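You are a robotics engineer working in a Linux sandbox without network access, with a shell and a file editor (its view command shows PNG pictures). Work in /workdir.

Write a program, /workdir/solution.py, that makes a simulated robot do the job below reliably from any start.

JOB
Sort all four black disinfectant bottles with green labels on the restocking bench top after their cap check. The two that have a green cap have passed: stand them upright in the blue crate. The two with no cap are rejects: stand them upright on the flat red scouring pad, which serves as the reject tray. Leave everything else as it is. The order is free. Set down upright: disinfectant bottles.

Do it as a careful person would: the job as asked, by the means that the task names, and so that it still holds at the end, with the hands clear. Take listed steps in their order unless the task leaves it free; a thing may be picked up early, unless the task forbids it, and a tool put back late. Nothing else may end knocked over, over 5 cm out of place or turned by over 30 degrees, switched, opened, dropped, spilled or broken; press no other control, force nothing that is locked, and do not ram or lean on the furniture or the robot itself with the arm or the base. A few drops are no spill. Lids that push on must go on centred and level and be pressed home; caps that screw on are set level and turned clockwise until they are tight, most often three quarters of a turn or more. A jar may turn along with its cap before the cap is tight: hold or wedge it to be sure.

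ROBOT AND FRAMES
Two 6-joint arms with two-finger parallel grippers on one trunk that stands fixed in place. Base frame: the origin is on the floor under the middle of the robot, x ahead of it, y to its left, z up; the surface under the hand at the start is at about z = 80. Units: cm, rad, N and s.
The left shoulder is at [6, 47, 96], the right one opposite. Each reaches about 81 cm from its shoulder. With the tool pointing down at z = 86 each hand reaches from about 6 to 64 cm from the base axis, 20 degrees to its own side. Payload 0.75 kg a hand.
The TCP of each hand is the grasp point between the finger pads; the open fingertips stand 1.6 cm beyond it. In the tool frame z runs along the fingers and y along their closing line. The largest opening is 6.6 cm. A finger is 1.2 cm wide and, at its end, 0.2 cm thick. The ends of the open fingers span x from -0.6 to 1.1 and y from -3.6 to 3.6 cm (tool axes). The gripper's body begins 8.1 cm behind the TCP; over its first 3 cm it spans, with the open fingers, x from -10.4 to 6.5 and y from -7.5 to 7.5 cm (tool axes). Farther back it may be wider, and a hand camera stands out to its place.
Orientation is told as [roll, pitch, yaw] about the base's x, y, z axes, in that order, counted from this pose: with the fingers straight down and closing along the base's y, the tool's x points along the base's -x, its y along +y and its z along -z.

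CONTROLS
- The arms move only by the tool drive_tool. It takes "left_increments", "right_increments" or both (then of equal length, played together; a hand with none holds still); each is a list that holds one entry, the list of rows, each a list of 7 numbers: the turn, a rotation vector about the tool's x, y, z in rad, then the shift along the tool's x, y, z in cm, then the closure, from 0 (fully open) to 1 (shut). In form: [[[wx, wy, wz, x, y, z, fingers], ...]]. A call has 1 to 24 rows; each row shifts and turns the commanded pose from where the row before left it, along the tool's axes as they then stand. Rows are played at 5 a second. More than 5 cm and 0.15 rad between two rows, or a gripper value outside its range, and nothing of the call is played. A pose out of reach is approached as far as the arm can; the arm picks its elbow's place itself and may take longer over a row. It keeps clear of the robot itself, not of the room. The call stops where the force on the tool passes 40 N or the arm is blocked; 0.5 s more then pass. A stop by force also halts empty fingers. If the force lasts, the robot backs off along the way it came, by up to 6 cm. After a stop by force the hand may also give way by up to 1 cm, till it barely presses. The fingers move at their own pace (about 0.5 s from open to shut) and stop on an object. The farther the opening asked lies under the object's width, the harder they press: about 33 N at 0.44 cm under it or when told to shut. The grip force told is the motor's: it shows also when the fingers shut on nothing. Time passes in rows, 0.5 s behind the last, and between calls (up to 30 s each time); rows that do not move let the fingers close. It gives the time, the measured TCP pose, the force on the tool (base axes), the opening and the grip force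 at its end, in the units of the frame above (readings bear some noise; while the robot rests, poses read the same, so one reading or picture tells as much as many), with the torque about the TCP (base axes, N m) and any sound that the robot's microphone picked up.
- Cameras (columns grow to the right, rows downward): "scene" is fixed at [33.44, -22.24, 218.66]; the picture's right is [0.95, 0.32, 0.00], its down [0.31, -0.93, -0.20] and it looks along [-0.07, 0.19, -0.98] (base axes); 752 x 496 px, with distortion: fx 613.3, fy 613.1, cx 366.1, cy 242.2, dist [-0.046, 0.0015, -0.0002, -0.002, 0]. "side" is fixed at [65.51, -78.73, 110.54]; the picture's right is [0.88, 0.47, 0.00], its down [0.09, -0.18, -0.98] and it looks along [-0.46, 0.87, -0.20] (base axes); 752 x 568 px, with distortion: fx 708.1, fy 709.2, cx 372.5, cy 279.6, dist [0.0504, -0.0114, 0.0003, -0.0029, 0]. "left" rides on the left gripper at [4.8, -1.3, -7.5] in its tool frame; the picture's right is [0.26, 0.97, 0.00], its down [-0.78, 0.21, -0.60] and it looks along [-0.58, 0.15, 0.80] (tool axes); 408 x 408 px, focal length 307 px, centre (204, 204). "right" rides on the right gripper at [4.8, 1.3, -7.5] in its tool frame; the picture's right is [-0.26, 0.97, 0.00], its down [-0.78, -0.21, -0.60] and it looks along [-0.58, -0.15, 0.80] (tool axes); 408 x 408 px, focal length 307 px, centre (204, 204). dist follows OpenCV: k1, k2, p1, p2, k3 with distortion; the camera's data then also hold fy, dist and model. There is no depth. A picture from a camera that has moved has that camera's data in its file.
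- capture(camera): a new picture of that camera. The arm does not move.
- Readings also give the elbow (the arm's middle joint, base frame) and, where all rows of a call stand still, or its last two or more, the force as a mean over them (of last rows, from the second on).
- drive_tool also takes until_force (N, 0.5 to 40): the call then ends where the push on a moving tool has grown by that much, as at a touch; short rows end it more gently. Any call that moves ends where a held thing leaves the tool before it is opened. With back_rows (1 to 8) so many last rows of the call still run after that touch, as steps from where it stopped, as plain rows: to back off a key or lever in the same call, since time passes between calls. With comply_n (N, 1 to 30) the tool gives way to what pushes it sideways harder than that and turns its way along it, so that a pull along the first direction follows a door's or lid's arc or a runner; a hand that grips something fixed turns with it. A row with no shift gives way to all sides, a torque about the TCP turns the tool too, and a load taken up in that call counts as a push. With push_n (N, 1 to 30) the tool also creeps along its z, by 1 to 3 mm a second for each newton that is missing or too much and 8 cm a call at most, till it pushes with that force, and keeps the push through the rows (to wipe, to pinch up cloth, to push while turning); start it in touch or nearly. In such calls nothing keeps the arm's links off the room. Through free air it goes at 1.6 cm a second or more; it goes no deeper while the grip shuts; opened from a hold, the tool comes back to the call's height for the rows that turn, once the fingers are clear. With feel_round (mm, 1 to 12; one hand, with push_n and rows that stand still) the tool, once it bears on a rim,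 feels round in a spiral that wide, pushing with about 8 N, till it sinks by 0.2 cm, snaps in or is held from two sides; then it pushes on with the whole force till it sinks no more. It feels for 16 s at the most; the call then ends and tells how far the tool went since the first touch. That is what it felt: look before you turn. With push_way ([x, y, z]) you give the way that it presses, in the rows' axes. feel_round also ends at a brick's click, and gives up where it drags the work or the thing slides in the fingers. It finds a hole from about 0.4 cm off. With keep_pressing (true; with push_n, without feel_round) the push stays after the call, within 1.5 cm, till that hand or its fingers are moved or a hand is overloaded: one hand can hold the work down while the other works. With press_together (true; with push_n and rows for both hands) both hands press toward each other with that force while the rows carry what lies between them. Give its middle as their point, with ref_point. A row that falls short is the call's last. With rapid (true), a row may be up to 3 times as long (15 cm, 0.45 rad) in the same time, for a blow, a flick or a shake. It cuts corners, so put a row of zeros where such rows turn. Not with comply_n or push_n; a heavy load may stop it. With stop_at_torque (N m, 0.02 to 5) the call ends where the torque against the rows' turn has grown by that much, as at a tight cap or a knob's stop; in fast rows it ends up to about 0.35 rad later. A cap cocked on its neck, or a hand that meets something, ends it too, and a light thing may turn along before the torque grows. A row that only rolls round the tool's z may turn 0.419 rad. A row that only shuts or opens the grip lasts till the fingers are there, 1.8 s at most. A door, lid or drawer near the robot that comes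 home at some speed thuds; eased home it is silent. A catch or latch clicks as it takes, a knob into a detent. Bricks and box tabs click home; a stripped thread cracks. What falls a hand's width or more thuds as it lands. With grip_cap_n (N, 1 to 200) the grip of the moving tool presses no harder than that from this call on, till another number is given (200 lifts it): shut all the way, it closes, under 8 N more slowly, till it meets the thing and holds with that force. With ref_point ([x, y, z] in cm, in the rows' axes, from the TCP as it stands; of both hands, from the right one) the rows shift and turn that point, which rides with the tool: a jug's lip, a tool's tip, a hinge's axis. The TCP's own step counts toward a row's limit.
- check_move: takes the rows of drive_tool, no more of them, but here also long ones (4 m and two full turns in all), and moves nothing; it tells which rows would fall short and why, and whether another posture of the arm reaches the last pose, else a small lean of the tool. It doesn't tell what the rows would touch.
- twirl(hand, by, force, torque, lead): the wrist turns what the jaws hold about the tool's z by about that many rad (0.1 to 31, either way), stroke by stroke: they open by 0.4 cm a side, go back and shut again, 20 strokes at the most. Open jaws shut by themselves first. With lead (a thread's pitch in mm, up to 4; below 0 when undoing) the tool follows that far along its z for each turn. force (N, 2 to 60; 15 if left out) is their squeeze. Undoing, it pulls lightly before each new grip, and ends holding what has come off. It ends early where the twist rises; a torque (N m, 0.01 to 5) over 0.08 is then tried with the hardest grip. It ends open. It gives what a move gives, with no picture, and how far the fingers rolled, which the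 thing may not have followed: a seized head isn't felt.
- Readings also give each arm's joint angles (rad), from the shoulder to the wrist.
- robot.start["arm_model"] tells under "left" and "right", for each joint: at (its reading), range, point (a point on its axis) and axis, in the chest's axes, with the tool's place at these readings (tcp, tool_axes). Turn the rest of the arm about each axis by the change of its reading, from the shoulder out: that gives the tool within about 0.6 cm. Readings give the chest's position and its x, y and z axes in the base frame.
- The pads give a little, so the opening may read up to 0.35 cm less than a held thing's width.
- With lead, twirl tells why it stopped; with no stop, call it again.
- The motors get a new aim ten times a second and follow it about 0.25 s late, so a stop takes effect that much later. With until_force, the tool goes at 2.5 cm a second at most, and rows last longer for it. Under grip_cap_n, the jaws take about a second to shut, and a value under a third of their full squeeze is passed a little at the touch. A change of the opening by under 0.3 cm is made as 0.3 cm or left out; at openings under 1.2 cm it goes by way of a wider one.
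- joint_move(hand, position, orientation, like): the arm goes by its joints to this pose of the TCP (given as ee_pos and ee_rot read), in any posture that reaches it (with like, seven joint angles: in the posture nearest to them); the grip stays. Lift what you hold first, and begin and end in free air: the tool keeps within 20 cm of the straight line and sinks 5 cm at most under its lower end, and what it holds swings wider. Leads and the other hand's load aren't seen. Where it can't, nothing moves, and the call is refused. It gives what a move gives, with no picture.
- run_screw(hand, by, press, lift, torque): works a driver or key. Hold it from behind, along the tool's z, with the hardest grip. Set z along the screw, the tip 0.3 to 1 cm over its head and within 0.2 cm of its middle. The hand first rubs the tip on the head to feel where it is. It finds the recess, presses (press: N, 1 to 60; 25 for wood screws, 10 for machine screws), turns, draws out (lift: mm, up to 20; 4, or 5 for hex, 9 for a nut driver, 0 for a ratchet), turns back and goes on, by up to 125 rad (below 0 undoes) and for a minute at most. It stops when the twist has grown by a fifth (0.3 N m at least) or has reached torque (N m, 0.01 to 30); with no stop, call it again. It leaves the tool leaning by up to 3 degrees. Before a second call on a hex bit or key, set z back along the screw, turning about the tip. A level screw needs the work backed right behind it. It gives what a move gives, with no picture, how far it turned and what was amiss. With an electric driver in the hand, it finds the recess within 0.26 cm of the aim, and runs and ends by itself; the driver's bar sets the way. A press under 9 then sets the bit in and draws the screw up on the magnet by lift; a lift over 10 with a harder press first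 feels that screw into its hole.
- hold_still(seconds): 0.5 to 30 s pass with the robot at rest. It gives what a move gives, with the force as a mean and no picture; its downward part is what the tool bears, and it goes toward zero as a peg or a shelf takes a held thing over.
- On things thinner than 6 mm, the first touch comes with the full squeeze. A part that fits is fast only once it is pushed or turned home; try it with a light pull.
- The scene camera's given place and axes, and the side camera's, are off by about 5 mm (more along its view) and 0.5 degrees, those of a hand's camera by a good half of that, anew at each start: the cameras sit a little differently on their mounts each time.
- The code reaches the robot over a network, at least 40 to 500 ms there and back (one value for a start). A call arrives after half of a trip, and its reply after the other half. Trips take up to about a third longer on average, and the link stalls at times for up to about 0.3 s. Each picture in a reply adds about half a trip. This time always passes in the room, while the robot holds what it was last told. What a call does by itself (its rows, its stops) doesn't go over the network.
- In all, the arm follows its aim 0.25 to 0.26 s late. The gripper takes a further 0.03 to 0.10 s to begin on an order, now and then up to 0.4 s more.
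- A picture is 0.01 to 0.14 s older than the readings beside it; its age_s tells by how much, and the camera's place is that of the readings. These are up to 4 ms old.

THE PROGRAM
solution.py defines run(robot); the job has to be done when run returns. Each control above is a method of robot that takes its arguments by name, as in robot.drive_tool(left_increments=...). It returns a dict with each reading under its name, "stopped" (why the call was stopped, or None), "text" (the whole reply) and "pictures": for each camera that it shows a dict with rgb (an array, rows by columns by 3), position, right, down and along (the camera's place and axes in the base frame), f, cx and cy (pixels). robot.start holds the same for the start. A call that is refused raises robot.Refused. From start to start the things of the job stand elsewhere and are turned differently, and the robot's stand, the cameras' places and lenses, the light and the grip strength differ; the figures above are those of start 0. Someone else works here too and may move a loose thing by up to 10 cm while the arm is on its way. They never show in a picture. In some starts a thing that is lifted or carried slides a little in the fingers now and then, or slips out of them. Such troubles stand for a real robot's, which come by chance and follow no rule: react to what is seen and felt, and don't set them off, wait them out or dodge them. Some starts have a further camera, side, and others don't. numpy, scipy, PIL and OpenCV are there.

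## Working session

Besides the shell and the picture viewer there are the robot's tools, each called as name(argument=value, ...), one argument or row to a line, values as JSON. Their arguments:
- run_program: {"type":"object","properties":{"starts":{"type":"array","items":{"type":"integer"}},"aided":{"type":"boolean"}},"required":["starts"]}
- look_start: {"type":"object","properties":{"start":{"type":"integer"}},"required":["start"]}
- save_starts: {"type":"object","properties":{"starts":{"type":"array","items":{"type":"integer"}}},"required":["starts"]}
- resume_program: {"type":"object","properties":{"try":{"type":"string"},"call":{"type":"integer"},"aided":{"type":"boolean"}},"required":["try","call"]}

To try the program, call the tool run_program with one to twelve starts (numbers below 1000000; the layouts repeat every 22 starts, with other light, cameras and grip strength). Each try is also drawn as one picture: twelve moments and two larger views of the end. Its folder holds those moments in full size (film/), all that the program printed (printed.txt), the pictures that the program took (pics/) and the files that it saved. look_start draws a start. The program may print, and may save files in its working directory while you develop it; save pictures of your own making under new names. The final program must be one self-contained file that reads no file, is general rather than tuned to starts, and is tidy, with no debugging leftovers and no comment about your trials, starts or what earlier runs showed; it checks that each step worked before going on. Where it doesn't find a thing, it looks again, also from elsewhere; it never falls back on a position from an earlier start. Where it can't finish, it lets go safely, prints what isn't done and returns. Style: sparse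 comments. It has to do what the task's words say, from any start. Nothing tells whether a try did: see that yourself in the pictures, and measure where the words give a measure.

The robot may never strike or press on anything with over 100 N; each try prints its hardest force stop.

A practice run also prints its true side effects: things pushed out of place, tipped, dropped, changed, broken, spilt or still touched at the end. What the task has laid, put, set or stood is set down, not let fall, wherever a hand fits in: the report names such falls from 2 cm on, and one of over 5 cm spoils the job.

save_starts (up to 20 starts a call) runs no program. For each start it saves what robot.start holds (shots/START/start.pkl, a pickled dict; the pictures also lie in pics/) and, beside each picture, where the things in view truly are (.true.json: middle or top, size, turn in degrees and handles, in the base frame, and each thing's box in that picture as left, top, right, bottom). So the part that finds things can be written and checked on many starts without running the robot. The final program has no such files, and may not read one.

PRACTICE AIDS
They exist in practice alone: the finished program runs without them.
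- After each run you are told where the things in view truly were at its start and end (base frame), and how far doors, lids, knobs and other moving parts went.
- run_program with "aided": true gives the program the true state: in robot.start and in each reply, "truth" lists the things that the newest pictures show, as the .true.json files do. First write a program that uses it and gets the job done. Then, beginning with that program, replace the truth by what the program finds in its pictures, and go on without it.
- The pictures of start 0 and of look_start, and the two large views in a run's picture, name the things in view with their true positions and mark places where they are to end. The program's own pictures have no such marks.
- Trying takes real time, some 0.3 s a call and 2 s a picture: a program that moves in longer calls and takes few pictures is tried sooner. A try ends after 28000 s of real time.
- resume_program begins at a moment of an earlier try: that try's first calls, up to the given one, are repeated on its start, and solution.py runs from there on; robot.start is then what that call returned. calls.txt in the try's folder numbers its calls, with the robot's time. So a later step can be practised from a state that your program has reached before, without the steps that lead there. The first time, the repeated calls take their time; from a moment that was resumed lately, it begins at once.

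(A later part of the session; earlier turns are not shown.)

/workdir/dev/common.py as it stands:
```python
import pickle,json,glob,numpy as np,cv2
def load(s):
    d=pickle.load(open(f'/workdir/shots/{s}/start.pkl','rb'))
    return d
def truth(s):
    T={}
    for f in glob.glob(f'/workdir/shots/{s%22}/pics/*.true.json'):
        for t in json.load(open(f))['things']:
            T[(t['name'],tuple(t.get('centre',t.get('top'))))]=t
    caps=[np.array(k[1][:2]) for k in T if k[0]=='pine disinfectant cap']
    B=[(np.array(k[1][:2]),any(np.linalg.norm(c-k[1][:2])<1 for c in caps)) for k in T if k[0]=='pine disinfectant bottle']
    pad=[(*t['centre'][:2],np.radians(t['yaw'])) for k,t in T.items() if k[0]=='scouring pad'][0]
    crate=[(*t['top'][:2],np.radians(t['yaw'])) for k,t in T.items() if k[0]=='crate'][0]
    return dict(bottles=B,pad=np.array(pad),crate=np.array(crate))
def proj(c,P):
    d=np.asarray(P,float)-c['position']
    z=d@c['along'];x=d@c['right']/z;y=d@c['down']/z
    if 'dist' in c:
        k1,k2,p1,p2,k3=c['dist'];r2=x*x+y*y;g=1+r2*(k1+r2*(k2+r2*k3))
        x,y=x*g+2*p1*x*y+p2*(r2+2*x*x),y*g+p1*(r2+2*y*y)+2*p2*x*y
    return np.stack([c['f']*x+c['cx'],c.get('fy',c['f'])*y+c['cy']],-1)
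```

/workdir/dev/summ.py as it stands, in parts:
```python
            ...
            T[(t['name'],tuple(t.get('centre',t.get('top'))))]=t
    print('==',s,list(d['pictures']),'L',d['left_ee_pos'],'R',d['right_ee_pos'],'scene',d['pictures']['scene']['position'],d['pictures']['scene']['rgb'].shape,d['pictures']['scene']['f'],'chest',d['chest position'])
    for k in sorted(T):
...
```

View /workdir/dev/m1.png

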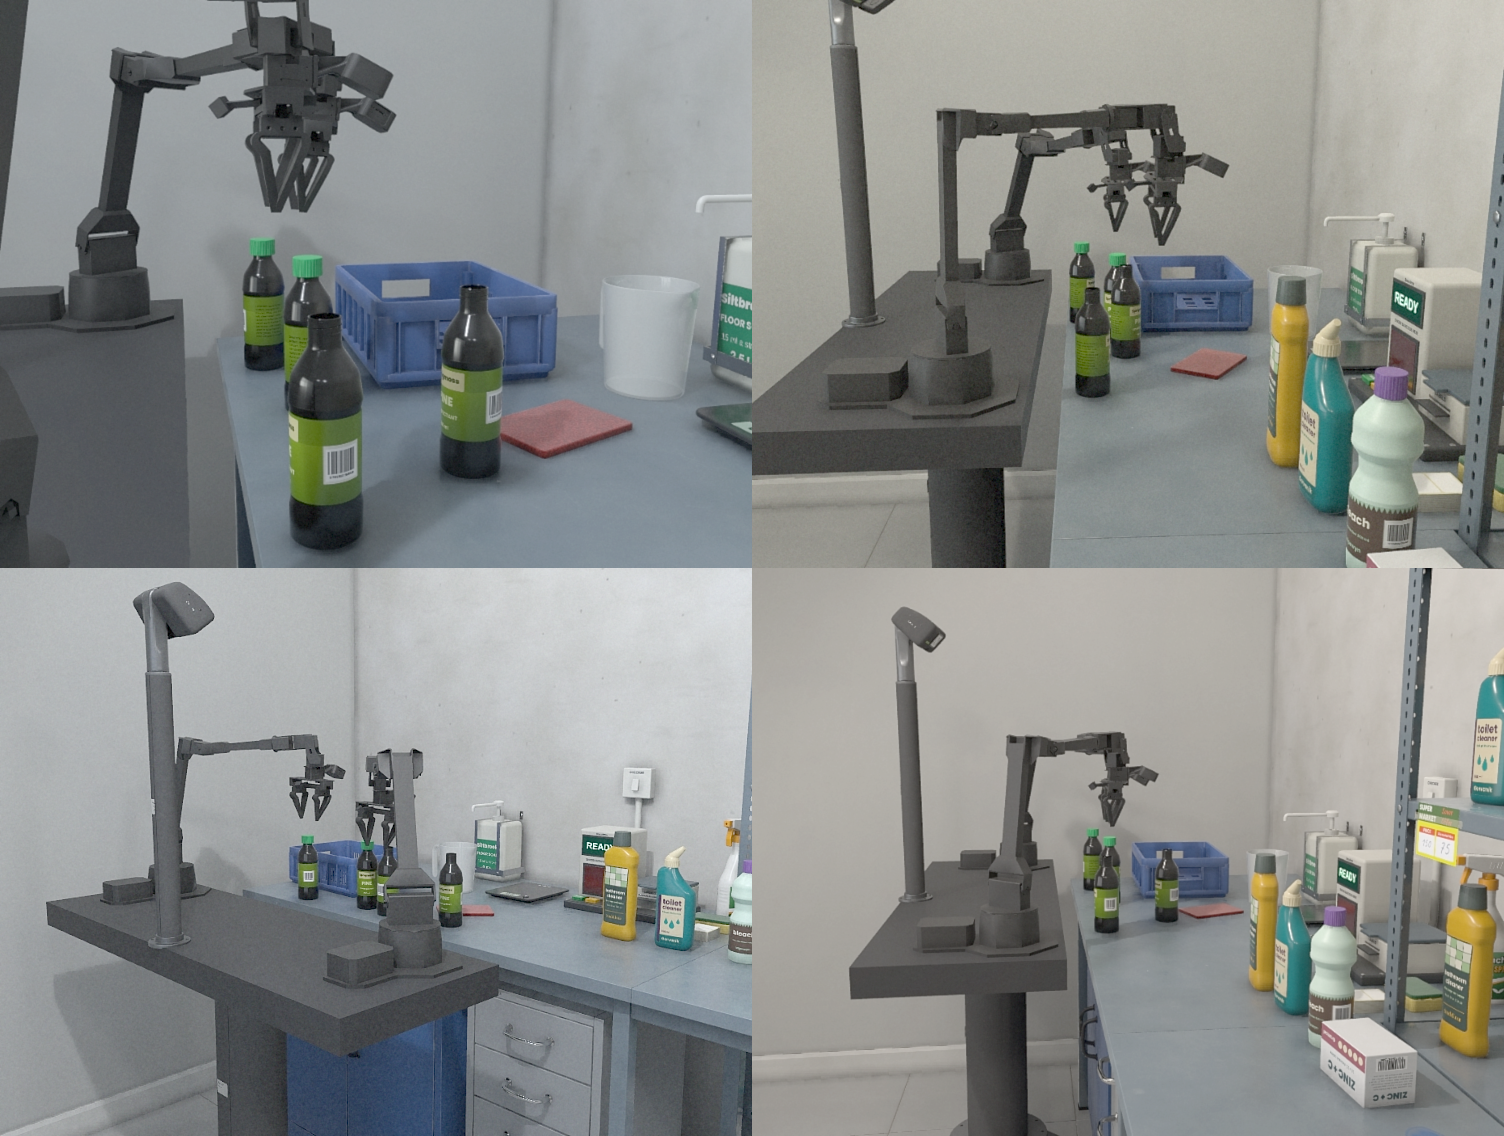

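```bash
cd /workdir; python3 - <<'E'
import sys;sys.path.insert(0,'dev')
from common import *
out=[]
for s,cam,xy in [(14,'side',(28.8,-26.5)),(14,'side',(45.3,-17.6)),(14,'side',(29.2,23.1))]:
    c=load(s)['pictures'][cam]
    v=np.array(xy)-c['position'][:2];v/=np.linalg.norm(v);u=np.array([v[1],-v[0],0])
    S=40
    a,b=np.meshgrid(np.arange(-5,5,1/S),np.arange(21,-3,-1/S))
    P=np.array([*xy,80])+a[...,None]*u+b[...,None]*np.array([0,0,1])
    uv=proj(c,P).astype(np.float32)
    im=cv2.remap(c['rgb'][...,::-1].copy(),uv[...,0],uv[...,1],cv2.INTER_CUBIC)
    im=(255*(im/255.)**0.55).astype(np.uint8)
    for k in range(-2,21):
        y=int((21-k)*S);im[y,::4]=(0,255,255);cv2.putText(im,str(k),(2,y-2),0,0.4,(0,255,255))
    for k in range(10): im[::4,k*S]=(0,255,255)
    out.append(im)
cv2.imwrite('dev/m3.png',np.hstack(out))
E
```

```text
(no output)
```

View /workdir/dev/m3.png

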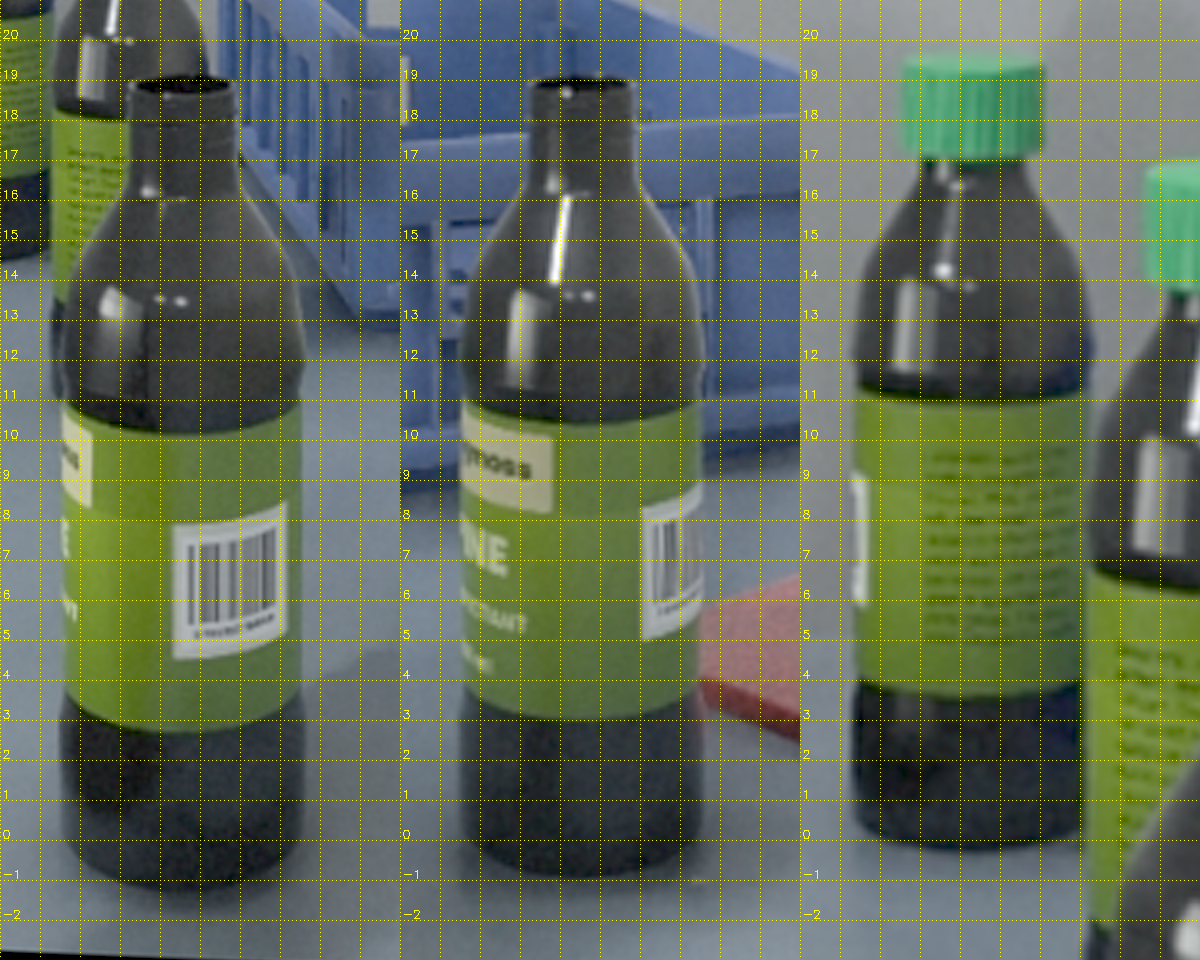

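```bash
cd /workdir; cat > solution.py <<'E'
import numpy as np, pickle
from scipy.spatial.transform import Rotation as Rot
R0=np.diag([-1.,1,-1])
SH={'left':np.array([6,47,96.]),'right':np.array([6,-47,96.])}
def rot(az,tilt): return Rot.from_euler('xyz',[0,-tilt,az]).as_matrix()@R0
def run(robot):
    log=[]
    st=[robot.start]
    def pose(h): return np.array(st[0][h+'_ee_pos']),Rot.from_euler('xyz',st[0][h+'_ee_rot']).as_matrix()@R0
    cmd={h:pose(h) for h in SH}; grip={h:0. for h in SH}
    def go(h,p,R,step=2.5,**kw):
        p0,Ra=cmd[h];p=np.array(p,float)
        w=Rot.from_matrix(Ra.T@R).as_rotvec()
        n=int(max(1,np.ceil(np.linalg.norm(p-p0)/step),np.ceil(np.linalg.norm(w)/0.1)))
        rows=[];Rc=Ra
        for i in range(n):
            rows.append([*(w/n),*(Rc.T@(p-p0)/n),grip[h]]);Rc=Rc@Rot.from_rotvec(w/n).as_matrix()
        for i in range(0,n,24):
            st[0]=r=robot.drive_tool(**{h+'_increments':[[[float(x) for x in q] for q in rows[i:i+24]]]},**kw)
        cmd[h]=(p,R)
        pm,Rm=pose(h)
        print(h,'t',r['time'],'cmd',p.round(2),'err',(pm-p).round(2),'rot',np.degrees(Rot.from_matrix(Rm@R.T).as_rotvec()).round(2),'F',r[h+'_force'],r[h+'_ft_torque'],'w',r[h+'_width'],r[h+'_gripper_force'],r['stopped'],list(r['pictures']),r[h+'_joint angles'])
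        return r
    def cap(c,tag):
        r=robot.capture(camera=c);log.append((tag,c,r));return r
    print(robot.start['truth'])
    for h in SH: 
        r=go(h,[*cmd[h][0][:2],114],cmd[h][1])
    print(r['text']); print(r.keys())
    go('left',[24,44,114],rot(-0.2,0));go('right',[24,-44,114],rot(0.2,0))
    r=cap('scene','park');print(r['text'],r.keys());cap('side','park')
    r2=robot.check_move(right_increments=[[[0,0,0,-80,0,0,0]]]);print(r2)
    T=r['truth'];T=T if isinstance(T,list) else T['things']
    caps=[np.array(t['centre']) for t in T if t['name']=='pine disinfectant cap']
    B=[np.array(t['centre']) for t in T if t['name']=='pine disinfectant bottle']
    for h in SH:
        b=min(B,key=lambda b:np.linalg.norm(b-SH[h]))
        az=np.arctan2(*(b-SH[h])[1::-1]);N=np.array([*b[:2],97.8])
        for daz,tilt,back,up in [(0,0,6,14),(0,0,3,7),(.5,0,3,7),(-.5,0,3,7),(0,.4,6,8),(0,.4,3,4),(0,.9,7,6),(.4,.9,7,6),(-.4,.9,7,6),(0,.9,7,6),(0,.9,4,3)]:
            a=az+daz
            go(h,N+[-back*np.cos(a),-back*np.sin(a),up],rot(a,tilt));cap(h,(daz,tilt,back,up))
        R=rot(az,.9);e=cmd[h][0]-pose(h)[0]
        go(h,N+e,R,1);e=cmd[h][0]-pose(h)[0];go(h,N+e,R,1);cap(h,'at');cap('scene','at');cap('side','at')
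        grip[h]=1.;go(h,N+e,R);cap(h,'shut')
        go(h,N+e+[0,0,5],R,1);cap(h,'lift');cap('side','lift');print([t for t in cap('scene','lift')['truth'] if 'pine' in t['name']])
        print(robot.hold_still(seconds=3)['text']);print([t for t in cap('scene','lift')['truth'] if 'pine' in t['name']])
        for z in [3,2,1.5,1,.5,0,-.5]: go(h,N+e+[0,0,z],R,.5)
        grip[h]=0.;go(h,*cmd[h]);cap(h,'open')
        go(h,N+e-6*R[:,2],R,1);go(h,N+e-6*R[:,2]+[0,0,10],R)
        go(h,[24,44*np.sign(SH[h][1]),114],rot(0,0))
    pickle.dump(log,open('log.pkl','wb'))
E
```

```text
(no output)
```

run_program(
  starts=[14,19],
  aided=true,
)

```text
start 14: the program ran to its end; ended at 94 s after 101 calls; force stops 0; side effects: none; picture: runs/003_start14/film.png
truly, at the start (base frame, cm): pine disinfectant bottle middle [29.2, 23.1, 89.3], turned 136.0 degrees; crate top [55.8, 23.7, 81.2], turned 88.0 degrees; pine disinfectant bottle middle [32.5, 3.6, 89.3], turned 106.0 degrees; pine disinfectant bottle middle [45.3, -17.6, 89.3], turned -87.0 degrees; scouring pad middle [58.8, -10.6, 80.5], turned 20.0 degrees; pine disinfectant bottle middle [28.8, -26.5, 89.3], turned -108.0 degrees; pine disinfectant cap middle [32.5, 3.6, 97.9], turned 105.0 degrees; pine disinfectant cap middle [29.2, 23.1, 97.9], turned 136.0 degrees; plastic crate middle [55.8, 23.7, 86.0], turned 88.0 degrees
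truly, at the end (base frame, cm): pine disinfectant bottle middle [29.3, 22.6, 89.3], turned 135.0 degrees; crate top [55.8, 23.7, 81.2], turned 88.0 degrees; pine disinfectant bottle middle [32.5, 3.6, 89.3], turned 106.0 degrees; pine disinfectant bottle middle [45.3, -17.6, 89.3], turned -87.0 degrees; scouring pad middle [58.8, -10.6, 80.5], turned 20.0 degrees; pine disinfectant bottle middle [29.0, -26.1, 89.3], turned -109.0 degrees; pine disinfectant cap middle [29.3, 22.6, 97.9], turned 135.0 degrees; bathroom cleaner cap middle [55.0, -70.0, 104.0], turned -95.0 degrees; pine disinfectant cap middle [32.5, 3.6, 97.9], turned 105.0 degrees
2, 18.6], 'yaw': -109.0, 'tilt': 1, 'foot_top_z': [83.8, 102.5]}, {'name': 'pine disinfectant cap', 'centre': [29.3, 22.6, 97.9], 'size': [3.6, 3.6, 2.2], 'yaw': 135.0, 'tilt': 0, 'foot_top_z': [96.8, 99.0]}, {'name': 'pine disinfectant cap', 'centre': [32.5, 3.6, 97.9], 'size': [3.6, 3.6, 2.2], 'yaw': 105.0, 'tilt': 0, 'foot_top_z': [96.8, 99.0]}]
right t 81.5 cmd [ 28.96 -26.31 100.5 ] err [-0.11 -0.06  0.18] rot [ 0.44  0.09 -0.15] F [-0.1, -2.8, 5.0] [-0.25, 0.36, 0.02] w 2.7 33.3 None [] [0.735, -0.632, 0.0, 2.567, -0.005, 0.304, 0.014]
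right t 82.5 cmd [ 28.96 -26.31  99.5 ] err [-0.19  0.02  0.23] rot [ 0.47  0.11 -0.11] F [-1.7, -0.6, 5.0] [-0.36, 0.27, 0.0] w 2.68 32.7 None [] [0.738, -0.616, 0.0, 2.592, -0.007, 0.264, 0.016]
right t 83.2 cmd [ 28.96 -26.31  99.  ] err [-0.16 -0.07  0.15] rot [ 0.44  0.09 -0.15] F [-0.5, -1.8, 5.2] [-0.25, 0.37, -0.03] w 2.68 33.1 None [] [0.737, -0.607, 0.0, 2.609, -0.007, 0.237, 0.016]
right t 84.0 cmd [ 28.96 -26.31  98.5 ] err [-0.18 -0.07  0.05] rot [ 0.44  0.09 -0.15] F [-0.6, 0.0, 5.2] [-0.36, 0.27, 0.02] w 2.68 32.8 None [] [0.737, -0.595, 0.0, 2.623, 0.0, 0.209, 0.009]
right t 84.7 cmd [ 28.96 -26.31  98.  ] err [-0.14  0.    0.14] rot [ 0.47  0.11 -0.11] F [-2.3, 0.3, 4.1] [-0.36, 0.28, 0.02] w 2.68 33.2 None [] [0.735, -0.581, 0.0, 2.632, 0.007, 0.188, 0.002]
right t 85.5 cmd [ 28.96 -26.31  97.5 ] err [-0.1  -0.06  0.11] rot [ 0.44  0.09 -0.15] F [-1.6, -1.1, 4.5] [-0.36, 0.29, 0.01] w 2.68 33.0 None [] [0.735, -0.569, 0.0, 2.644, -0.003, 0.164, 0.012]
right t 86.2 cmd [ 28.96 -26.31  97.  ] err [0.04 0.11 0.52] rot [ 1.15 -0.66 -0.11] F [-1.4, 0.1, 9.5] [-0.39, 0.26, 0.07] w 2.68 33.0 None [] [0.735, -0.56, 0.0, 2.653, 0.007, 0.129, 0.002]
right t 87.2 cmd [ 28.96 -26.31  97.  ] err [-0.03  0.06  0.31] rot [ 0.92 -0.4  -0.22] F [-1.2, 0.5, 7.0] [-0.23, 0.15, 0.04] w 6.57 0.1 None [] [0.735, -0.559, 0.0, 2.658, 0.007, 0.126, 0.002]
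right t 89.2 cmd [ 25.46 -29.46 101.23] err [-0.15 -0.01 -0.59] rot [ 0.13  0.5  -0.23] F [2.9, 4.9, -8.3] [0.16, -0.29, 0.03] w 6.57 0.0 None [] [0.74, -0.852, 0.0, 2.662, -0.007, 0.436, 0.017]
right t 90.5 cmd [ 25.46 -29.46 111.23] err [-0.38 -0.02 -0.76] rot [ 0.18  0.39 -0.16] F [3.7, 0.3, -8.1] [0.27, -0.15, 0.01] w 6.57 0.1 None [] [0.757, -0.887, 0.0, 2.346, -0.026, 0.787, 0.04]
right t 93.5 cmd [ 24. -44. 114.] err [-0.14  0.01 -0.12] rot [ 1.21 -0.51  0.41] F [-7.0, 0.2, -10.4] [0.13, -0.31, 0.07] w 6.57 0.1 None [] [0.147, -0.553, 0.0, 1.812, 0.021, 1.873, 0.145]

start 19: the program ran to its end; ended at 110 s after 101 calls; force stops 0; side effects: none; picture: runs/003_start19/film.png
truly, at the start (base frame, cm): pine disinfectant bottle middle [39.1, 26.3, 89.3], turned -159.0 degrees; crate top [62.0, 32.9, 81.2], turned -93.0 degrees; pine disinfectant bottle middle [43.4, 5.0, 89.3], turned -48.0 degrees; pine disinfectant bottle middle [41.8, -4.9, 89.3], turned 148.0 degrees; scouring pad middle [58.9, -17.6, 80.5], turned 136.0 degrees; pine disinfectant bottle middle [45.0, -24.3, 89.3], turned -83.0 degrees; pine disinfectant cap middle [39.1, 26.3, 97.9], turned -159.0 degrees; pine disinfectant cap middle [43.4, 5.0, 97.9], turned -48.0 degrees; plastic crate middle [62.0, 32.9, 86.0], turned -93.0 degrees
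truly, at the end (base frame, cm): pine disinfectant bottle middle [39.3, 26.4, 89.3], turned -158.0 degrees; crate top [62.0, 32.9, 81.2], turned -93.0 degrees; pine disinfectant bottle middle [43.4, 5.0, 89.3], turned -48.0 degrees; pine disinfectant bottle middle [41.8, -4.9, 89.3], turned 148.0 degrees; scouring pad middle [58.9, -17.6, 80.5], turned 136.0 degrees; pine disinfectant bottle middle [45.7, -23.8, 89.3], turned -83.0 degrees; pine disinfectant cap middle [39.3, 26.4, 97.9], turned -158.0 degrees; bathroom cleaner cap middle [65.0, -60.0, 104.0], turned -95.0 degrees
truly, parts that move: kitchen scale tare button slides from 0 (shut) to 2 (open) mm: -0 at the start, -0 to -0 on the way, -0 at the end
6.2, 6.2, 18.6], 'yaw': -83.0, 'tilt': 2, 'foot_top_z': [83.1, 102.0]}, {'name': 'pine disinfectant cap', 'centre': [39.3, 26.4, 97.9], 'size': [3.6, 3.6, 2.2], 'yaw': -158.0, 'tilt': 0, 'foot_top_z': [96.8, 99.0]}, {'name': 'pine disinfectant cap', 'centre': [43.4, 5.0, 97.9], 'size': [3.6, 3.6, 2.2], 'yaw': -48.0, 'tilt': 0, 'foot_top_z': [96.8, 99.0]}]
right t 96.7 cmd [ 45.35 -24.06 101.61] err [-0.12 -0.09 -0.95] rot [0.47 0.33 0.2 ] F [1.7, 1.5, 3.3] [-0.27, 0.38, 0.07] w 2.57 29.1 None [] [0.522, -0.101, 0.0, 2.133, 0.052, 0.211, -0.049]
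right t 97.7 cmd [ 45.35 -24.06 100.61] err [-0.14 -0.16 -0.75] rot [ 0.49  0.15 -0.01] F [1.4, -0.8, 4.4] [-0.28, 0.43, 0.01] w 2.57 28.8 None [] [0.522, -0.091, 0.0, 2.152, 0.051, 0.178, -0.047]
right t 98.6 cmd [ 45.35 -24.06 100.11] err [-0.05 -0.13 -0.75] rot [ 0.55  0.05 -0.18] F [0.0, 0.4, 4.7] [-0.3, 0.36, 0.04] w 2.57 28.5 None [] [0.522, -0.079, 0.0, 2.161, 0.047, 0.159, -0.04]
right t 99.5 cmd [ 45.35 -24.06  99.61] err [-0.1  -0.06 -0.74] rot [ 0.55  0.05 -0.06] F [1.8, -1.4, 4.0] [-0.23, 0.41, 0.0] w 2.57 29.4 None [] [0.525, -0.072, 0.0, 2.169, 0.044, 0.14, -0.037]
right t 100.3 cmd [ 45.35 -24.06  99.11] err [-0.08  0.   -0.73] rot [0.61 0.08 0.02] F [0.6, 0.8, 3.9] [-0.31, 0.35, 0.09] w 2.57 29.1 None [] [0.525, -0.059, 0.0, 2.176, 0.061, 0.122, -0.054]
right t 101.2 cmd [ 45.35 -24.06  98.61] err [-0.02  0.05 -0.67] rot [ 0.54 -0.08  0.13] F [1.2, 0.4, 4.6] [-0.31, 0.42, 0.02] w 2.57 28.9 None [] [0.525, -0.049, 0.0, 2.182, 0.086, 0.105, -0.084]
right t 102.1 cmd [ 45.35 -24.06  98.11] err [ 0.05  0.05 -0.16] rot [ 1.   -0.75  0.11] F [2.6, 1.4, 7.5] [-0.31, 0.39, 0.05] w 2.57 28.4 None [] [0.524, -0.049, 0.0, 2.189, 0.112, 0.082, -0.108]
right t 103.2 cmd [ 45.35 -24.06  98.11] err [ 0.07  0.01 -0.31] rot [ 1.04 -0.46 -0.07] F [1.1, 1.0, 7.4] [-0.25, 0.38, 0.08] w 6.57 0.1 None [] [0.524, -0.045, 0.0, 2.19, 0.099, 0.082, -0.093]
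right t 105.5 cmd [ 41.29 -26.43 102.34] err [ 0.22  0.07 -1.26] rot [ 0.62  0.29 -0.07] F [12.4, 7.0, -2.0] [0.23, -0.3, -0.01] w 6.57 0.0 None [] [0.52, -0.248, 0.0, 2.269, 0.054, 0.222, -0.049]
right t 107.0 cmd [ 41.29 -26.43 112.34] err [ 0.03 -0.16 -1.89] rot [ 0.19  1.04 -0.08] F [2.6, 0.1, -8.7] [0.22, -0.27, -0.01] w 6.57 0.0 None [] [0.517, -0.344, 0.0, 2.021, 0.026, 0.578, -0.017]
right t 109.8 cmd [ 24. -44. 114.] err [ 0.15 -0.11 -1.42] rot [1.2  0.29 0.11] F [0.7, 2.0, -7.6] [0.15, -0.3, 0.01] w 6.57 0.0 None [] [0.134, -0.548, 0.0, 1.854, 0.023, 1.84, 0.138]
```

```bash
cd /workdir; ls runs/003_start19 runs/003_start19/*/ | head -40; cut -c1-330 runs/003_start19/printed.txt | head -100; grep -h -o "'centre[^}]*'tilt': [1-9][^}]*" runs/003_start*/printed.txt
```

```text
runs/003_start19:
calls.txt
film
film.png
log.pkl
pics
printed.txt
solution.py

runs/003_start19/film/:
00_0s.png
01_10s.png
02_22s.png
03_33s.png
04_41s.png
05_50s.png
06_56s.png
07_70s.png
08_82s.png
09_91s.png
10_100s.png
11_110s.png

runs/003_start19/pics/:
000_left.json
000_left.png
000_right.json
000_right.png
000_scene.json
000_scene.png
000_side.json
000_side.png
006_scene.json
006_scene.png
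007_side.json
007_side.png
010_left.json
010_left.png
012_left.json
012_left.png
[{'name': 'pine disinfectant bottle', 'centre': [39.1, 26.3, 89.3], 'size': [6.2, 6.2, 18.6], 'yaw': -159.0, 'tilt': 0, 'foot_top_z': [80.0, 98.6]}, {'name': 'crate', 'top': [62.0, 32.9, 81.2], 'size': [30.2, 22.2], 'yaw': -93.0}, {'name': 'pine disinfectant bottle', 'centre': [43.4, 5.0, 89.3], 'size': [6.2, 6.2, 18.6], 'yaw': 
left t 1.4 cmd [ 31.78  15.79 114.  ] err [-0.16  0.09  0.21] rot [-0.34 -0.23 -0.06] F [-12.2, 15.3, -14.7] [-0.29, -0.33, 0.01] w 6.6 0.0 None [] [0.883, 0.213, 0.0, 1.014, 0.0, 1.92, 0.88]
right t 3.3 cmd [ 34.31  -8.6  114.  ] err [-0.2  -0.21 -0.37] rot [ 0.46 -0.4   0.11] F [-6.9, -10.2, -6.5] [0.2, -0.19, -0.02] w 6.6 0.2 None [] [0.937, 0.663, 0.0, 0.278, 0.0, 2.201, 0.934]
time: 3.3
left_ee_pos: [31.61, 15.82, 114.28]
left_ee_rot: [0.002, 0.001, -0.002]
left_force: [-10.4, 12.5, -11.6]
left_ft_torque: [-0.27, -0.35, -0.01]
left_width: 6.6
left_gripper_force: 0.1
left_joint angles: [0.883, 0.215, 0.0, 1.007, 0.002, 1.922, 0.88]
left_elbow: [13.8, 37.6, 124.01]
right_ee_pos: [34.11, -8.81, 113.63]
right_ee_rot: [-0.002, 0.0, 0.002]
right_force: [-6.9, -10.2, -6.5]
right_ft_torque: [0.2, -0.19, -0.02]
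right_width: 6.6
right_gripper_force: 0.2
right_joint angles: [0.937, 0.663, 0.0, 0.278, 0.0, 2.201, 0.934]
right_elbow: [19.68, -28.3, 116.0]
right hand out of reach, approached as far as the arm can: row 6 (row 6: joint 5 at its end (1 is at the shoulder); short by 0.9 cm and 0.0 rad)
right joints allow a turn about the tool's z of: [2.094, -3.84]
chest position: [-0.0, -0.01, 96.0]
chest axes: [[1.0, 0.0, 0.0], [0.0, 1.0, 0.0], [0.0, 0.0, 1.0]]
dict_keys(['stopped', 'text', 'time', 'left_ee_pos', 'left_ee_rot', 'left_force', 'left_ft_torque', 'left_width', 'left_gripper_force', 'left_joint angles', 'left_elbow', 'right_ee_pos', 'right_ee_rot', 'right_force', 'right_ft_torque', 'right_width', 'right_gripper_force', 'right_joint angles', 'right_elbow', 'right hand out of
left t 6.4 cmd [ 24.  44. 114.] err [ 0.33 -0.21  0.03] rot [-0.73  0.15  0.11] F [10.7, -2.9, 7.9] [0.04, -0.45, 0.12] w 6.6 0.0 None [] [0.161, -0.529, 0.0, 1.791, 0.014, 1.88, -0.033]
right t 10.1 cmd [ 24. -44. 114.] err [ 0.4  -0.1  -1.07] rot [ 0.75 -0.26 -0.28] F [8.1, 1.5, 6.1] [-0.03, -0.4, -0.03] w 6.6 0.0 None [] [0.141, -0.543, 0.0, 1.838, 0.014, 1.84, -0.052]
taken dict_keys(['stopped', 'text', 'taken', 'truth', 'pictures'])
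{'stopped': None, 'text': 'right hand would fall short: row 1 (row 1: joint 5 at its end (1 is at the shoulder); short by 50.2 cm and 0.0 rad; no clear posture reaches the last pose from here)', 'right hand would fall short': 'row 1 (row 1: joint 5 at its end (1 is at the shoulder); short by 50.2 cm and 0.0 rad; no clear posture
left t 13.1 cmd [ 34.01  29.48 111.8 ] err [-0.41  0.31  0.16] rot [-0.44  0.27  0.62] F [-10.9, 6.7, -8.0] [-0.04, 0.18, 0.0] w 6.6 0.0 None [] [0.553, -0.096, 0.0, 1.482, 0.009, 1.756, 0.005]
left t 14.8 cmd [ 36.56  27.89 104.8 ] err [-0.12  0.11  0.61] rot [-0.92 -0.51  0.22] F [1.1, -1.0, 7.3] [0.26, 0.33, 0.04] w 6.6 0.0 None [] [0.553, -0.012, 0.0, 1.606, 0.009, 1.532, -0.003]
left t 16.7 cmd [ 36.11  26.48 104.8 ] err [-0.21  0.23  0.15] rot [-0.41 -0.2  -0.24] F [-5.6, 4.7, -2.1] [0.23, 0.37, 0.01] w 6.6 0.1 None [] [0.593, 0.002, 0.0, 1.604, 0.005, 1.529, 0.531]
left t 19.7 cmd [ 37.63  28.92 104.8 ] err [-0.29 -0.04  0.23] rot [-0.55 -0.31  0.28] F [-10.0, 4.8, -3.7] [-0.01, 0.15, 0.04] w 6.6 0.1 None [] [0.522, 0.003, 0.0, 1.6, 0.005, 1.531, -0.532]
left t 22.0 cmd [ 34.01  29.48 105.8 ] err [ 0.18 -0.04 -0.3 ] rot [0.05 0.98 0.02] F [11.7, -5.7, 6.5] [0.17, 0.43, -0.01] w 6.6 0.1 None [] [0.552, -0.333, 0.0, 1.981, 0.01, 1.11, -0.01]
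left t 23.3 cmd [ 36.56  27.89 101.8 ] err [-0.17  0.12  0.62] rot [-0.74 -0.49  0.06] F [0.0, 0.9, 8.2] [0.1, 0.43, -0.06] w 6.6 0.1 None [] [0.553, -0.25, 0.0, 2.016, 0.009, 0.962, -0.007]
left t 25.5 cmd [ 33.17  30.01 103.8 ] err [-0.07 -0.03 -0.23] rot [0.03 0.79 0.13] F [10.4, -4.7, 4.3] [0.18, 0.4, 0.01] w 6.6 0.0 None [] [0.562, -0.616, 0.0, 2.449, -0.002, 0.421, 0.01]
left t 27.4 cmd [ 32.19  27.41 103.8 ] err [-0.23  0.25  0.05] rot [-0.91 -0.09 -0.21] F [-2.6, 10.1, -5.1] [-0.28, 0.12, -0.27] w 6.6 0.1 None [] [1.007, -0.492, 0.0, 2.368, -0.93, 0.81, 1.365]
left t 29.9 cmd [ 35.08  32.03 103.8 ] err [-0.36 -0.04 -0.03] rot [-0.37 -0.26  0.22] F [-10.5, -1.0, -4.2] [0.17, -0.21, 0.25] w 6.6 0.2 None [] [0.11, -0.487, 0.0, 2.37, 0.944, 0.813, -1.367]
left t 31.7 cmd [ 33.17  30.01 103.8 ] err [ 0.08 -0.04 -0.31] rot [-0.5   1.11  0.29] F [11.1, -5.6, 3.7] [0.16, 0.43, 0.02] w 6.6 0.0 None [] [0.548, -0.611, 0.0, 2.447, 0.038, 0.415, -0.026]
left t 33.1 cmd [ 35.71  28.42 100.8 ] err [-0.05  0.1   0.53] rot [-0.75 -0.41  0.2 ] F [-0.8, 0.0, 8.9] [0.31, 0.39, -0.05] w 6.6 0.0 None [] [0.552, -0.475, 0.0, 2.452, 0.035, 0.253, -0.031]
left t 35.2 cmd [39.15 26.2  97.27] err [-0.33  0.27  0.  ] rot [-0.34  0.41  0.11] F [-10.6, 6.5, 0.7] [0.31, 0.4, -0.09] w 6.6 0.0 None [] [0.557, -0.253, 0.0, 2.419, 0.073, 0.08, -0.068]
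left t 36.1 cmd [39.43 26.03 97.8 ] err [-0.17  0.11  0.06] rot [-0.54 -0.07  0.03] F [-10.5, 6.5, -2.8] [-0.24, -0.31, 0.07] w 6.6 0.1 None [] [0.557, -0.248, 0.0, 2.396, 0.073, 0.089, -0.068]
left t 38.5 cmd [39.43 26.03 97.8 ] err [-0.12  0.11  0.1 ] rot [-0.6  -0.03  0.28] F [-5.4, 4.3, 0.5] [-0.35, -0.25, 0.08] w 3.22 29.4 None [] [0.56, -0.248, 0.0, 2.393, 0.003, 0.091, 0.007]
left t 40.4 cmd [ 39.43  26.03 102.8 ] err [-0.11 -0.05 -1.81] rot [1.05 2.04 0.12] F [2.9, -1.0, -15.9] [-0.32, -0.33, 0.0] w 3.22 29.0 None [] [0.565, -0.297, 0.0, 2.293, -0.014, 0.286, 0.021]
[{'name': 'pine disinfectant bottle', 'centre': [38.8, 26.5, 92.5], 'size': [6.2, 6.2, 18.6], 'yaw': -159.0, 'tilt': 3, 'foot_top_z': [83.0, 102.0]}, {'name': 'pine disinfectant bottle', 'centre': [43.4, 5.0, 89.3], 'size': [6.2, 6.2, 18.6], 'yaw': -48.0, 'tilt': 0, 'foot_top_z': [80.0, 98.6]}, {'name': 'pine disinfectant bottle
time: 44.9
left_ee_pos: [39.33, 25.93, 101.3]
left_ee_rot: [-0.011, -0.866, -0.55]
left_force: [3.5, -4.6, -12.1]
left_mean force: [3.57, -3.47, -13.2]
left_ft_torque: [-0.05, -0.25, -0.02]
left_width: 3.19
left_gripper_force: 29.4
left_joint angles: [0.564, -0.3, 0.0, 2.29, 0.0, 0.288, 0.009]
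left_elbow: [3.28, 48.69, 126.42]
right_ee_pos: [24.09, -44.26, 112.91]
right_ee_rot: [0.017, -0.005, 0.199]
right_force: [2.3, 1.6, 0.3]
right_mean force: [3.0, 0.93, 0.61]
right_ft_torque: [-0.05, -0.1, -0.05]
right_width: 6.6
right_gripper_force: 0.1
right_joint angles: [0.131, -0.552, 0.0, 1.845, 0.019, 1.845, -0.065]
right_elbow: [-4.51, -48.4, 124.69]
chest position: [-0.0, -0.01, 96.0]
chest axes: [[1.0, 0.0, -0.0001], [0.0, 1.0, 0.0], [0.0001, 0.0, 1.0]]
[{'name': 'pine disinfectant bottle', 'centre': [38.9, 26.4, 92.7], 'size': [6.2, 6.2, 18.6], 'yaw': -159.0, 'tilt': 3, 'foot_top_z': [83.3, 102.2]}, {'name': 'pine disinfectant bottle', 'centre': [43.4, 5.0, 89.3], 'size': [6.2, 6.2, 18.6], 'yaw': -48.0, 'tilt': 0, 'foot_top_z': [80.0, 98.6]}, {'name': 'pine disinfectant bottle
left t 46.7 cmd [ 39.43  26.03 100.8 ] err [-0.15 -0.    0.02] rot [-0.27  0.24  0.17] F [-0.4, -1.0, 5.8] [0.32, 0.38, -0.03] w 3.19 29.3 None [] [0.564, -0.302, 0.0, 2.327, -0.009, 0.218, 0.017]
left t 47.8 cmd [39.43 26.03 99.8 ] err [-0.1  -0.03  0.2 ] rot [-0.27  0.17  0.1 ] F [-1.0, -1.1, 4.8] [0.31, 0.35, -0.01] w 3.19 28.8 None [] [0.562, -0.286, 0.0, 2.346, -0.003, 0.183, 0.01]
left t 48.7 cmd [39.43 26.03 99.3 ] err [-0.09 -0.01  0.22] rot [-0.36  0.02  0.1 ] F [0.0, -0.6, 4.6] [0.32, 0.39, -0.03] w 3.19 29.1 None [] [0.562, -0.278, 0.0, 2.356, -0.005, 0.162, 0.012]
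left t 49.5 cmd [39.43 26.03 98.8 ] err [-0.1 -0.   0.2] rot [-0.33  0.14  0.17] F [-0.2, -1.5, 5.1] [0.34, 0.36, -0.08] w 3.19 29.5 None [] [0.562, -0.267, 0.0, 2.365, -0.002, 0.145, 0.009]
left t 50.4 cmd [39.43 26.03 98.3 ] err [-0.09  0.02  0.24] rot [-0.33  0.14  0.17] F [0.0, -0.9, 5.0] [0.31, 0.36, -0.08] w 3.19 29.0 None [] [0.562, -0.258, 0.0, 2.375, 0.0, 0.126, 0.009]
left t 51.3 cmd [39.43 26.03 97.8 ] err [ 0.03 -0.01  0.15] rot [-0.39  0.11  0.24] F [-0.3, -0.7, 4.9] [0.32, 0.39, -0.06] w 3.19 29.0 None [] [0.56, -0.243, 0.0, 2.384, -0.005, 0.099, 0.012]
left t 52.1 cmd [39.43 26.03 97.3 ] err [ 0.05 -0.04  0.65] rot [-0.72 -0.56  0.22] F [-0.8, 0.8, 9.5] [0.35, 0.65, 0.03] w 3.19 28.7 None [] [0.562, -0.243, 0.0, 2.391, -0.024, 0.079, 0.031]
left t 54.1 cmd [39.43 26.03 97.3 ] err [ 0.05 -0.06  0.66] rot [-0.75 -0.55  0.29] F [-1.0, -0.6, -0.1] [0.11, 0.09, -0.02] w 6.6 0.1 None [] [0.562, -0.243, 0.0, 2.391, -0.023, 0.077, 0.031]
left t 56.4 cmd [ 35.44  28.52 101.53] err [ 0.22 -0.22 -0.22] rot [-0.39  0.18 -0.26] F [12.2, -6.5, -1.9] [-0.28, -0.32, 0.03] w 6.6 0.0 None [] [0.559, -0.468, 0.0, 2.438, 0.033, 0.271, -0.031]
left t 58.0 cmd [ 35.44  28.52 111.53] err [ 0.24  0.02 -0.98] rot [ 0.03  1.   -0.29] F [2.7, -3.3, -9.8] [-0.19, -0.36, 0.03] w 6.6 0.1 None [] [0.545, -0.545, 0.0, 2.166, 0.035, 0.635, -0.035]
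left t 60.8 cmd [ 24.  44. 114.] err [-0.19 -0.1  -0.15] rot [-0.97 -0.63 -0.12] F [-7.4, 0.4, -11.3] [-0.17, -0.36, -0.02] w 6.6 0.0 None [] [0.155, -0.555, 0.0, 1.815, 0.016, 1.869, 0.157]
right t 63.5 cmd [ 39.81 -27.32 111.8 ] err [-0.21 -0.49 -0.72] rot [ 1.08 -0.04 -0.58] F [-12.2, -7.6, -9.6] [0.24, -0.34, -0.01] w 6.6 0.0 None [] [0.511, 0.105, 0.0, 1.269, 0.016, 1.758, -0.003]
right t 65.2 cmd [ 42.41 -25.81 104.8 ] err [-0.01 -0.3  -0.13] rot [ 1.25 -0.34 -0.52] F [2.2, 0.5, 6.0] [-0.17, 0.39, -0.04] w 6.6 0.1 None [] [0.513, 0.195, 0.0, 1.361, 0.016, 1.569, -0.005]
right t 67.2 cmd [ 43.45 -26.87 104.8 ] err [-0.29 -0.16 -0.59] rot [ 0.71 -0.16 -0.35] F [-14.2, -6.8, -5.2] [-0.04, 0.02, -0.05] w 6.6 0.0 None [] [0.489, 0.208, 0.0, 1.36, 0.009, 1.564, -0.534]
right t 70.1 cmd [ 42.   -24.38 104.8 ] err [-0.06 -0.17 -0.63] rot [ 0.81 -0.15  0.05] F [4.2, 2.1, 5.2] [-0.18, 0.35, 0.02] w 6.6 0.0 None [] [0.553, 0.215, 0.0, 1.353, 0.01, 1.566, 0.524]
right t 72.4 cmd [ 39.81 -27.32 105.8 ] err [ 0.19 -0.01 -1.45] rot [ 0.05  1.09 -0.28] F [11.4, 9.1, 4.8] [-0.28, 0.3, -0.03] w 6.6 0.2 None [] [0.518, -0.131, 0.0, 1.824, 0.012, 1.065, -0.007]
right t 73.9 cmd [ 42.41 -25.81 101.8 ] err [-0.07 -0.24 -0.37] rot [ 0.8  -0.33 -0.3 ] F [-0.8, -1.1, 4.5] [-0.26, 0.31, 0.0] w 6.6 0.1 None [] [0.518, -0.042, 0.0, 1.831, 0.014, 0.942, -0.009]
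right t 75.9 cmd [ 38.95 -27.82 103.8 ] err [ 0.19  0.03 -1.34] rot [0.28 0.89 0.1 ] F [9.8, 7.6, 2.4] [-0.21, 0.24, 0.01] w 6.6 0.1 None [] [0.518, -0.361, 0.0, 2.311, 0.051, 0.305, -0.047]
right t 78.0 cmd [ 40.8 -29.9 103.8] err [-0.33 -0.11 -0.75] rot [ 0.88 -0.36  0.02] F [-10.8, 0.3, -3.4] [-0.12, -0.26, -0.29] w 6.6 0.0 None [] [0.171, -0.276, 0.0, 2.232, 1.002, 0.703, -1.393]
right t 80.6 cmd [ 38.06 -25.19 103.8 ] err [-0.14 -0.37 -0.78] rot [ 0.94 -0.06  0.19] F [-4.9, -8.7, -2.5] [0.24, 0.06, 0.18] w 6.6 0.0 None [] [0.864, -0.281, 0.0, 2.231, -0.965, 0.682, 1.361]
right t 82.3 cmd [ 38.95 -27.82 103.8 ] err [-0.03  0.09 -1.34] rot [-0.17  0.3   0.22] F [10.8, 7.7, 2.3] [-0.24, 0.34, 0.01] w 6.6 0.0 None [] [0.529, -0.368, 0.0, 2.321, 0.005, 0.297, -0.007]
right t 83.6 cmd [ 41.54 -26.31 100.8 ] err [-0.41 -0.25 -0.87] rot [ 0.66 -0.02 -0.2 ] F [-9.5, -5.3, 0.4] [-0.24, 0.32, 0.02] w 6.6 0.1 None [] [0.524, -0.243, 0.0, 2.311, 0.033, 0.169, -0.026]
right t 85.6 cmd [ 45.41 -24.05  98.67] err [-0.35 -0.24 -0.81] rot [ 0.67  0.12 -0.11] F [-10.5, -5.5, 0.9] [-0.22, 0.38, 0.09] w 6.6 0.0 None [] [0.522, -0.059, 0.0, 2.196, 0.099, 0.101, -0.094]
right t 86.5 cmd [ 45.35 -24.06  98.61] err [-0.17 -0.19 -0.72] rot [ 0.75 -0.1  -0.16] F [-5.7, -3.8, 2.8] [-0.2, 0.43, 0.03] w 6.6 0.0 None [] [0.522, -0.056, 0.0, 2.194, 0.099, 0.098, -0.094]
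right t 88.5 cmd [ 45.35 -24.06  98.61] err [-0.15 -0.15 -0.7 ] rot [ 0.75 -0.1  -0.16] F [-8.1, -4.2, 1.9] [-0.17, 0.26, -0.01] w 2.6 29.2 None [] [0.522, -0.056, 0.0, 2.192, 0.099, 0.098, -0.094]
right t 90.5 cmd [ 45.35 -24.06 103.61] err [-0.19 -0.11 -2.84] rot [-0.59  2.04  0.04] F [2.2, 0.4, -14.2] [0.22, -0.36, 0.0] w 2.6 28.8 None [] [0.524, -0.099, 0.0, 2.105, 0.033, 0.272, -0.03]
[{'name': 'pine disinfectant bottle', 'centre': [39.3, 26.4, 89.3], 'size': [6.2, 6.2, 18.6], 'yaw': -158.0, 'tilt': 0, 'foot_top_z': [80.0, 98.6]}, {'name': 'pine disinfectant bottle', 'centre': [43.4, 5.0, 89.3], 'size': [6.2, 6.2, 18.6], 'yaw': -48.0, 'tilt': 0, 'foot_top_z': [80.0, 98.6]}, {'name': 'pine disinfectant bottle'
time: 94.9
left_ee_pos: [23.9, 44.09, 113.97]
left_ee_rot: [-0.016, -0.009, 0.002]
left_force: [-2.7, -0.5, 0.3]
left_mean force: [-1.74, -0.15, -0.88]
left_ft_torque: [-0.04, -0.02, 0.01]
'centre': [29.1, 23.4, 93.3], 'size': [6.2, 6.2, 18.6], 'yaw': 135.0, 'tilt': 4, 'foot_top_z': [83.8, 102.9]
'centre': [29.7, 23.7, 102.0], 'size': [3.6, 3.6, 2.2], 'yaw': 135.0, 'tilt': 4, 'foot_top_z': [100.7, 103.2]
'centre': [29.2, 23.3, 93.5], 'size': [6.2, 6.2, 18.6], 'yaw': 135.0, 'tilt': 4, 'foot_top_z': [84.0, 103.1]
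'centre': [29.7, 23.7, 102.1], 'size': [3.6, 3.6, 2.2], 'yaw': 135.0, 'tilt': 4, 'foot_top_z': [100.9, 103.4]
'centre': [28.6, -26.4, 93.0], 'size': [6.2, 6.2, 18.6], 'yaw': -109.0, 'tilt': 1, 'foot_top_z': [83.6, 102.3]
'centre': [28.7, -26.3, 93.1], 'size': [6.2, 6.2, 18.6], 'yaw': -109.0, 'tilt': 1, 'foot_top_z': [83.8, 102.5]
'centre': [38.8, 26.5, 92.5], 'size': [6.2, 6.2, 18.6], 'yaw': -159.0, 'tilt': 3, 'foot_top_z': [83.0, 102.0]
'centre': [39.1, 26.2, 101.1], 'size': [3.6, 3.6, 2.2], 'yaw': -159.0, 'tilt': 3, 'foot_top_z': [99.9, 102.3]
'centre': [38.9, 26.4, 92.7], 'size': [6.2, 6.2, 18.6], 'yaw': -159.0, 'tilt': 3, 'foot_top_z': [83.3, 102.2]
'centre': [39.1, 26.2, 101.4], 'size': [3.6, 3.6, 2.2], 'yaw': -159.0, 'tilt': 3, 'foot_top_z': [100.2, 102.6]
'centre': [45.0, -24.5, 92.3], 'size': [6.2, 6.2, 18.6], 'yaw': -83.0, 'tilt': 2, 'foot_top_z': [82.9, 101.8]
'centre': [45.1, -24.4, 92.5], 'size': [6.2, 6.2, 18.6], 'yaw': -83.0, 'tilt': 2, 'foot_top_z': [83.1, 102.0]
```

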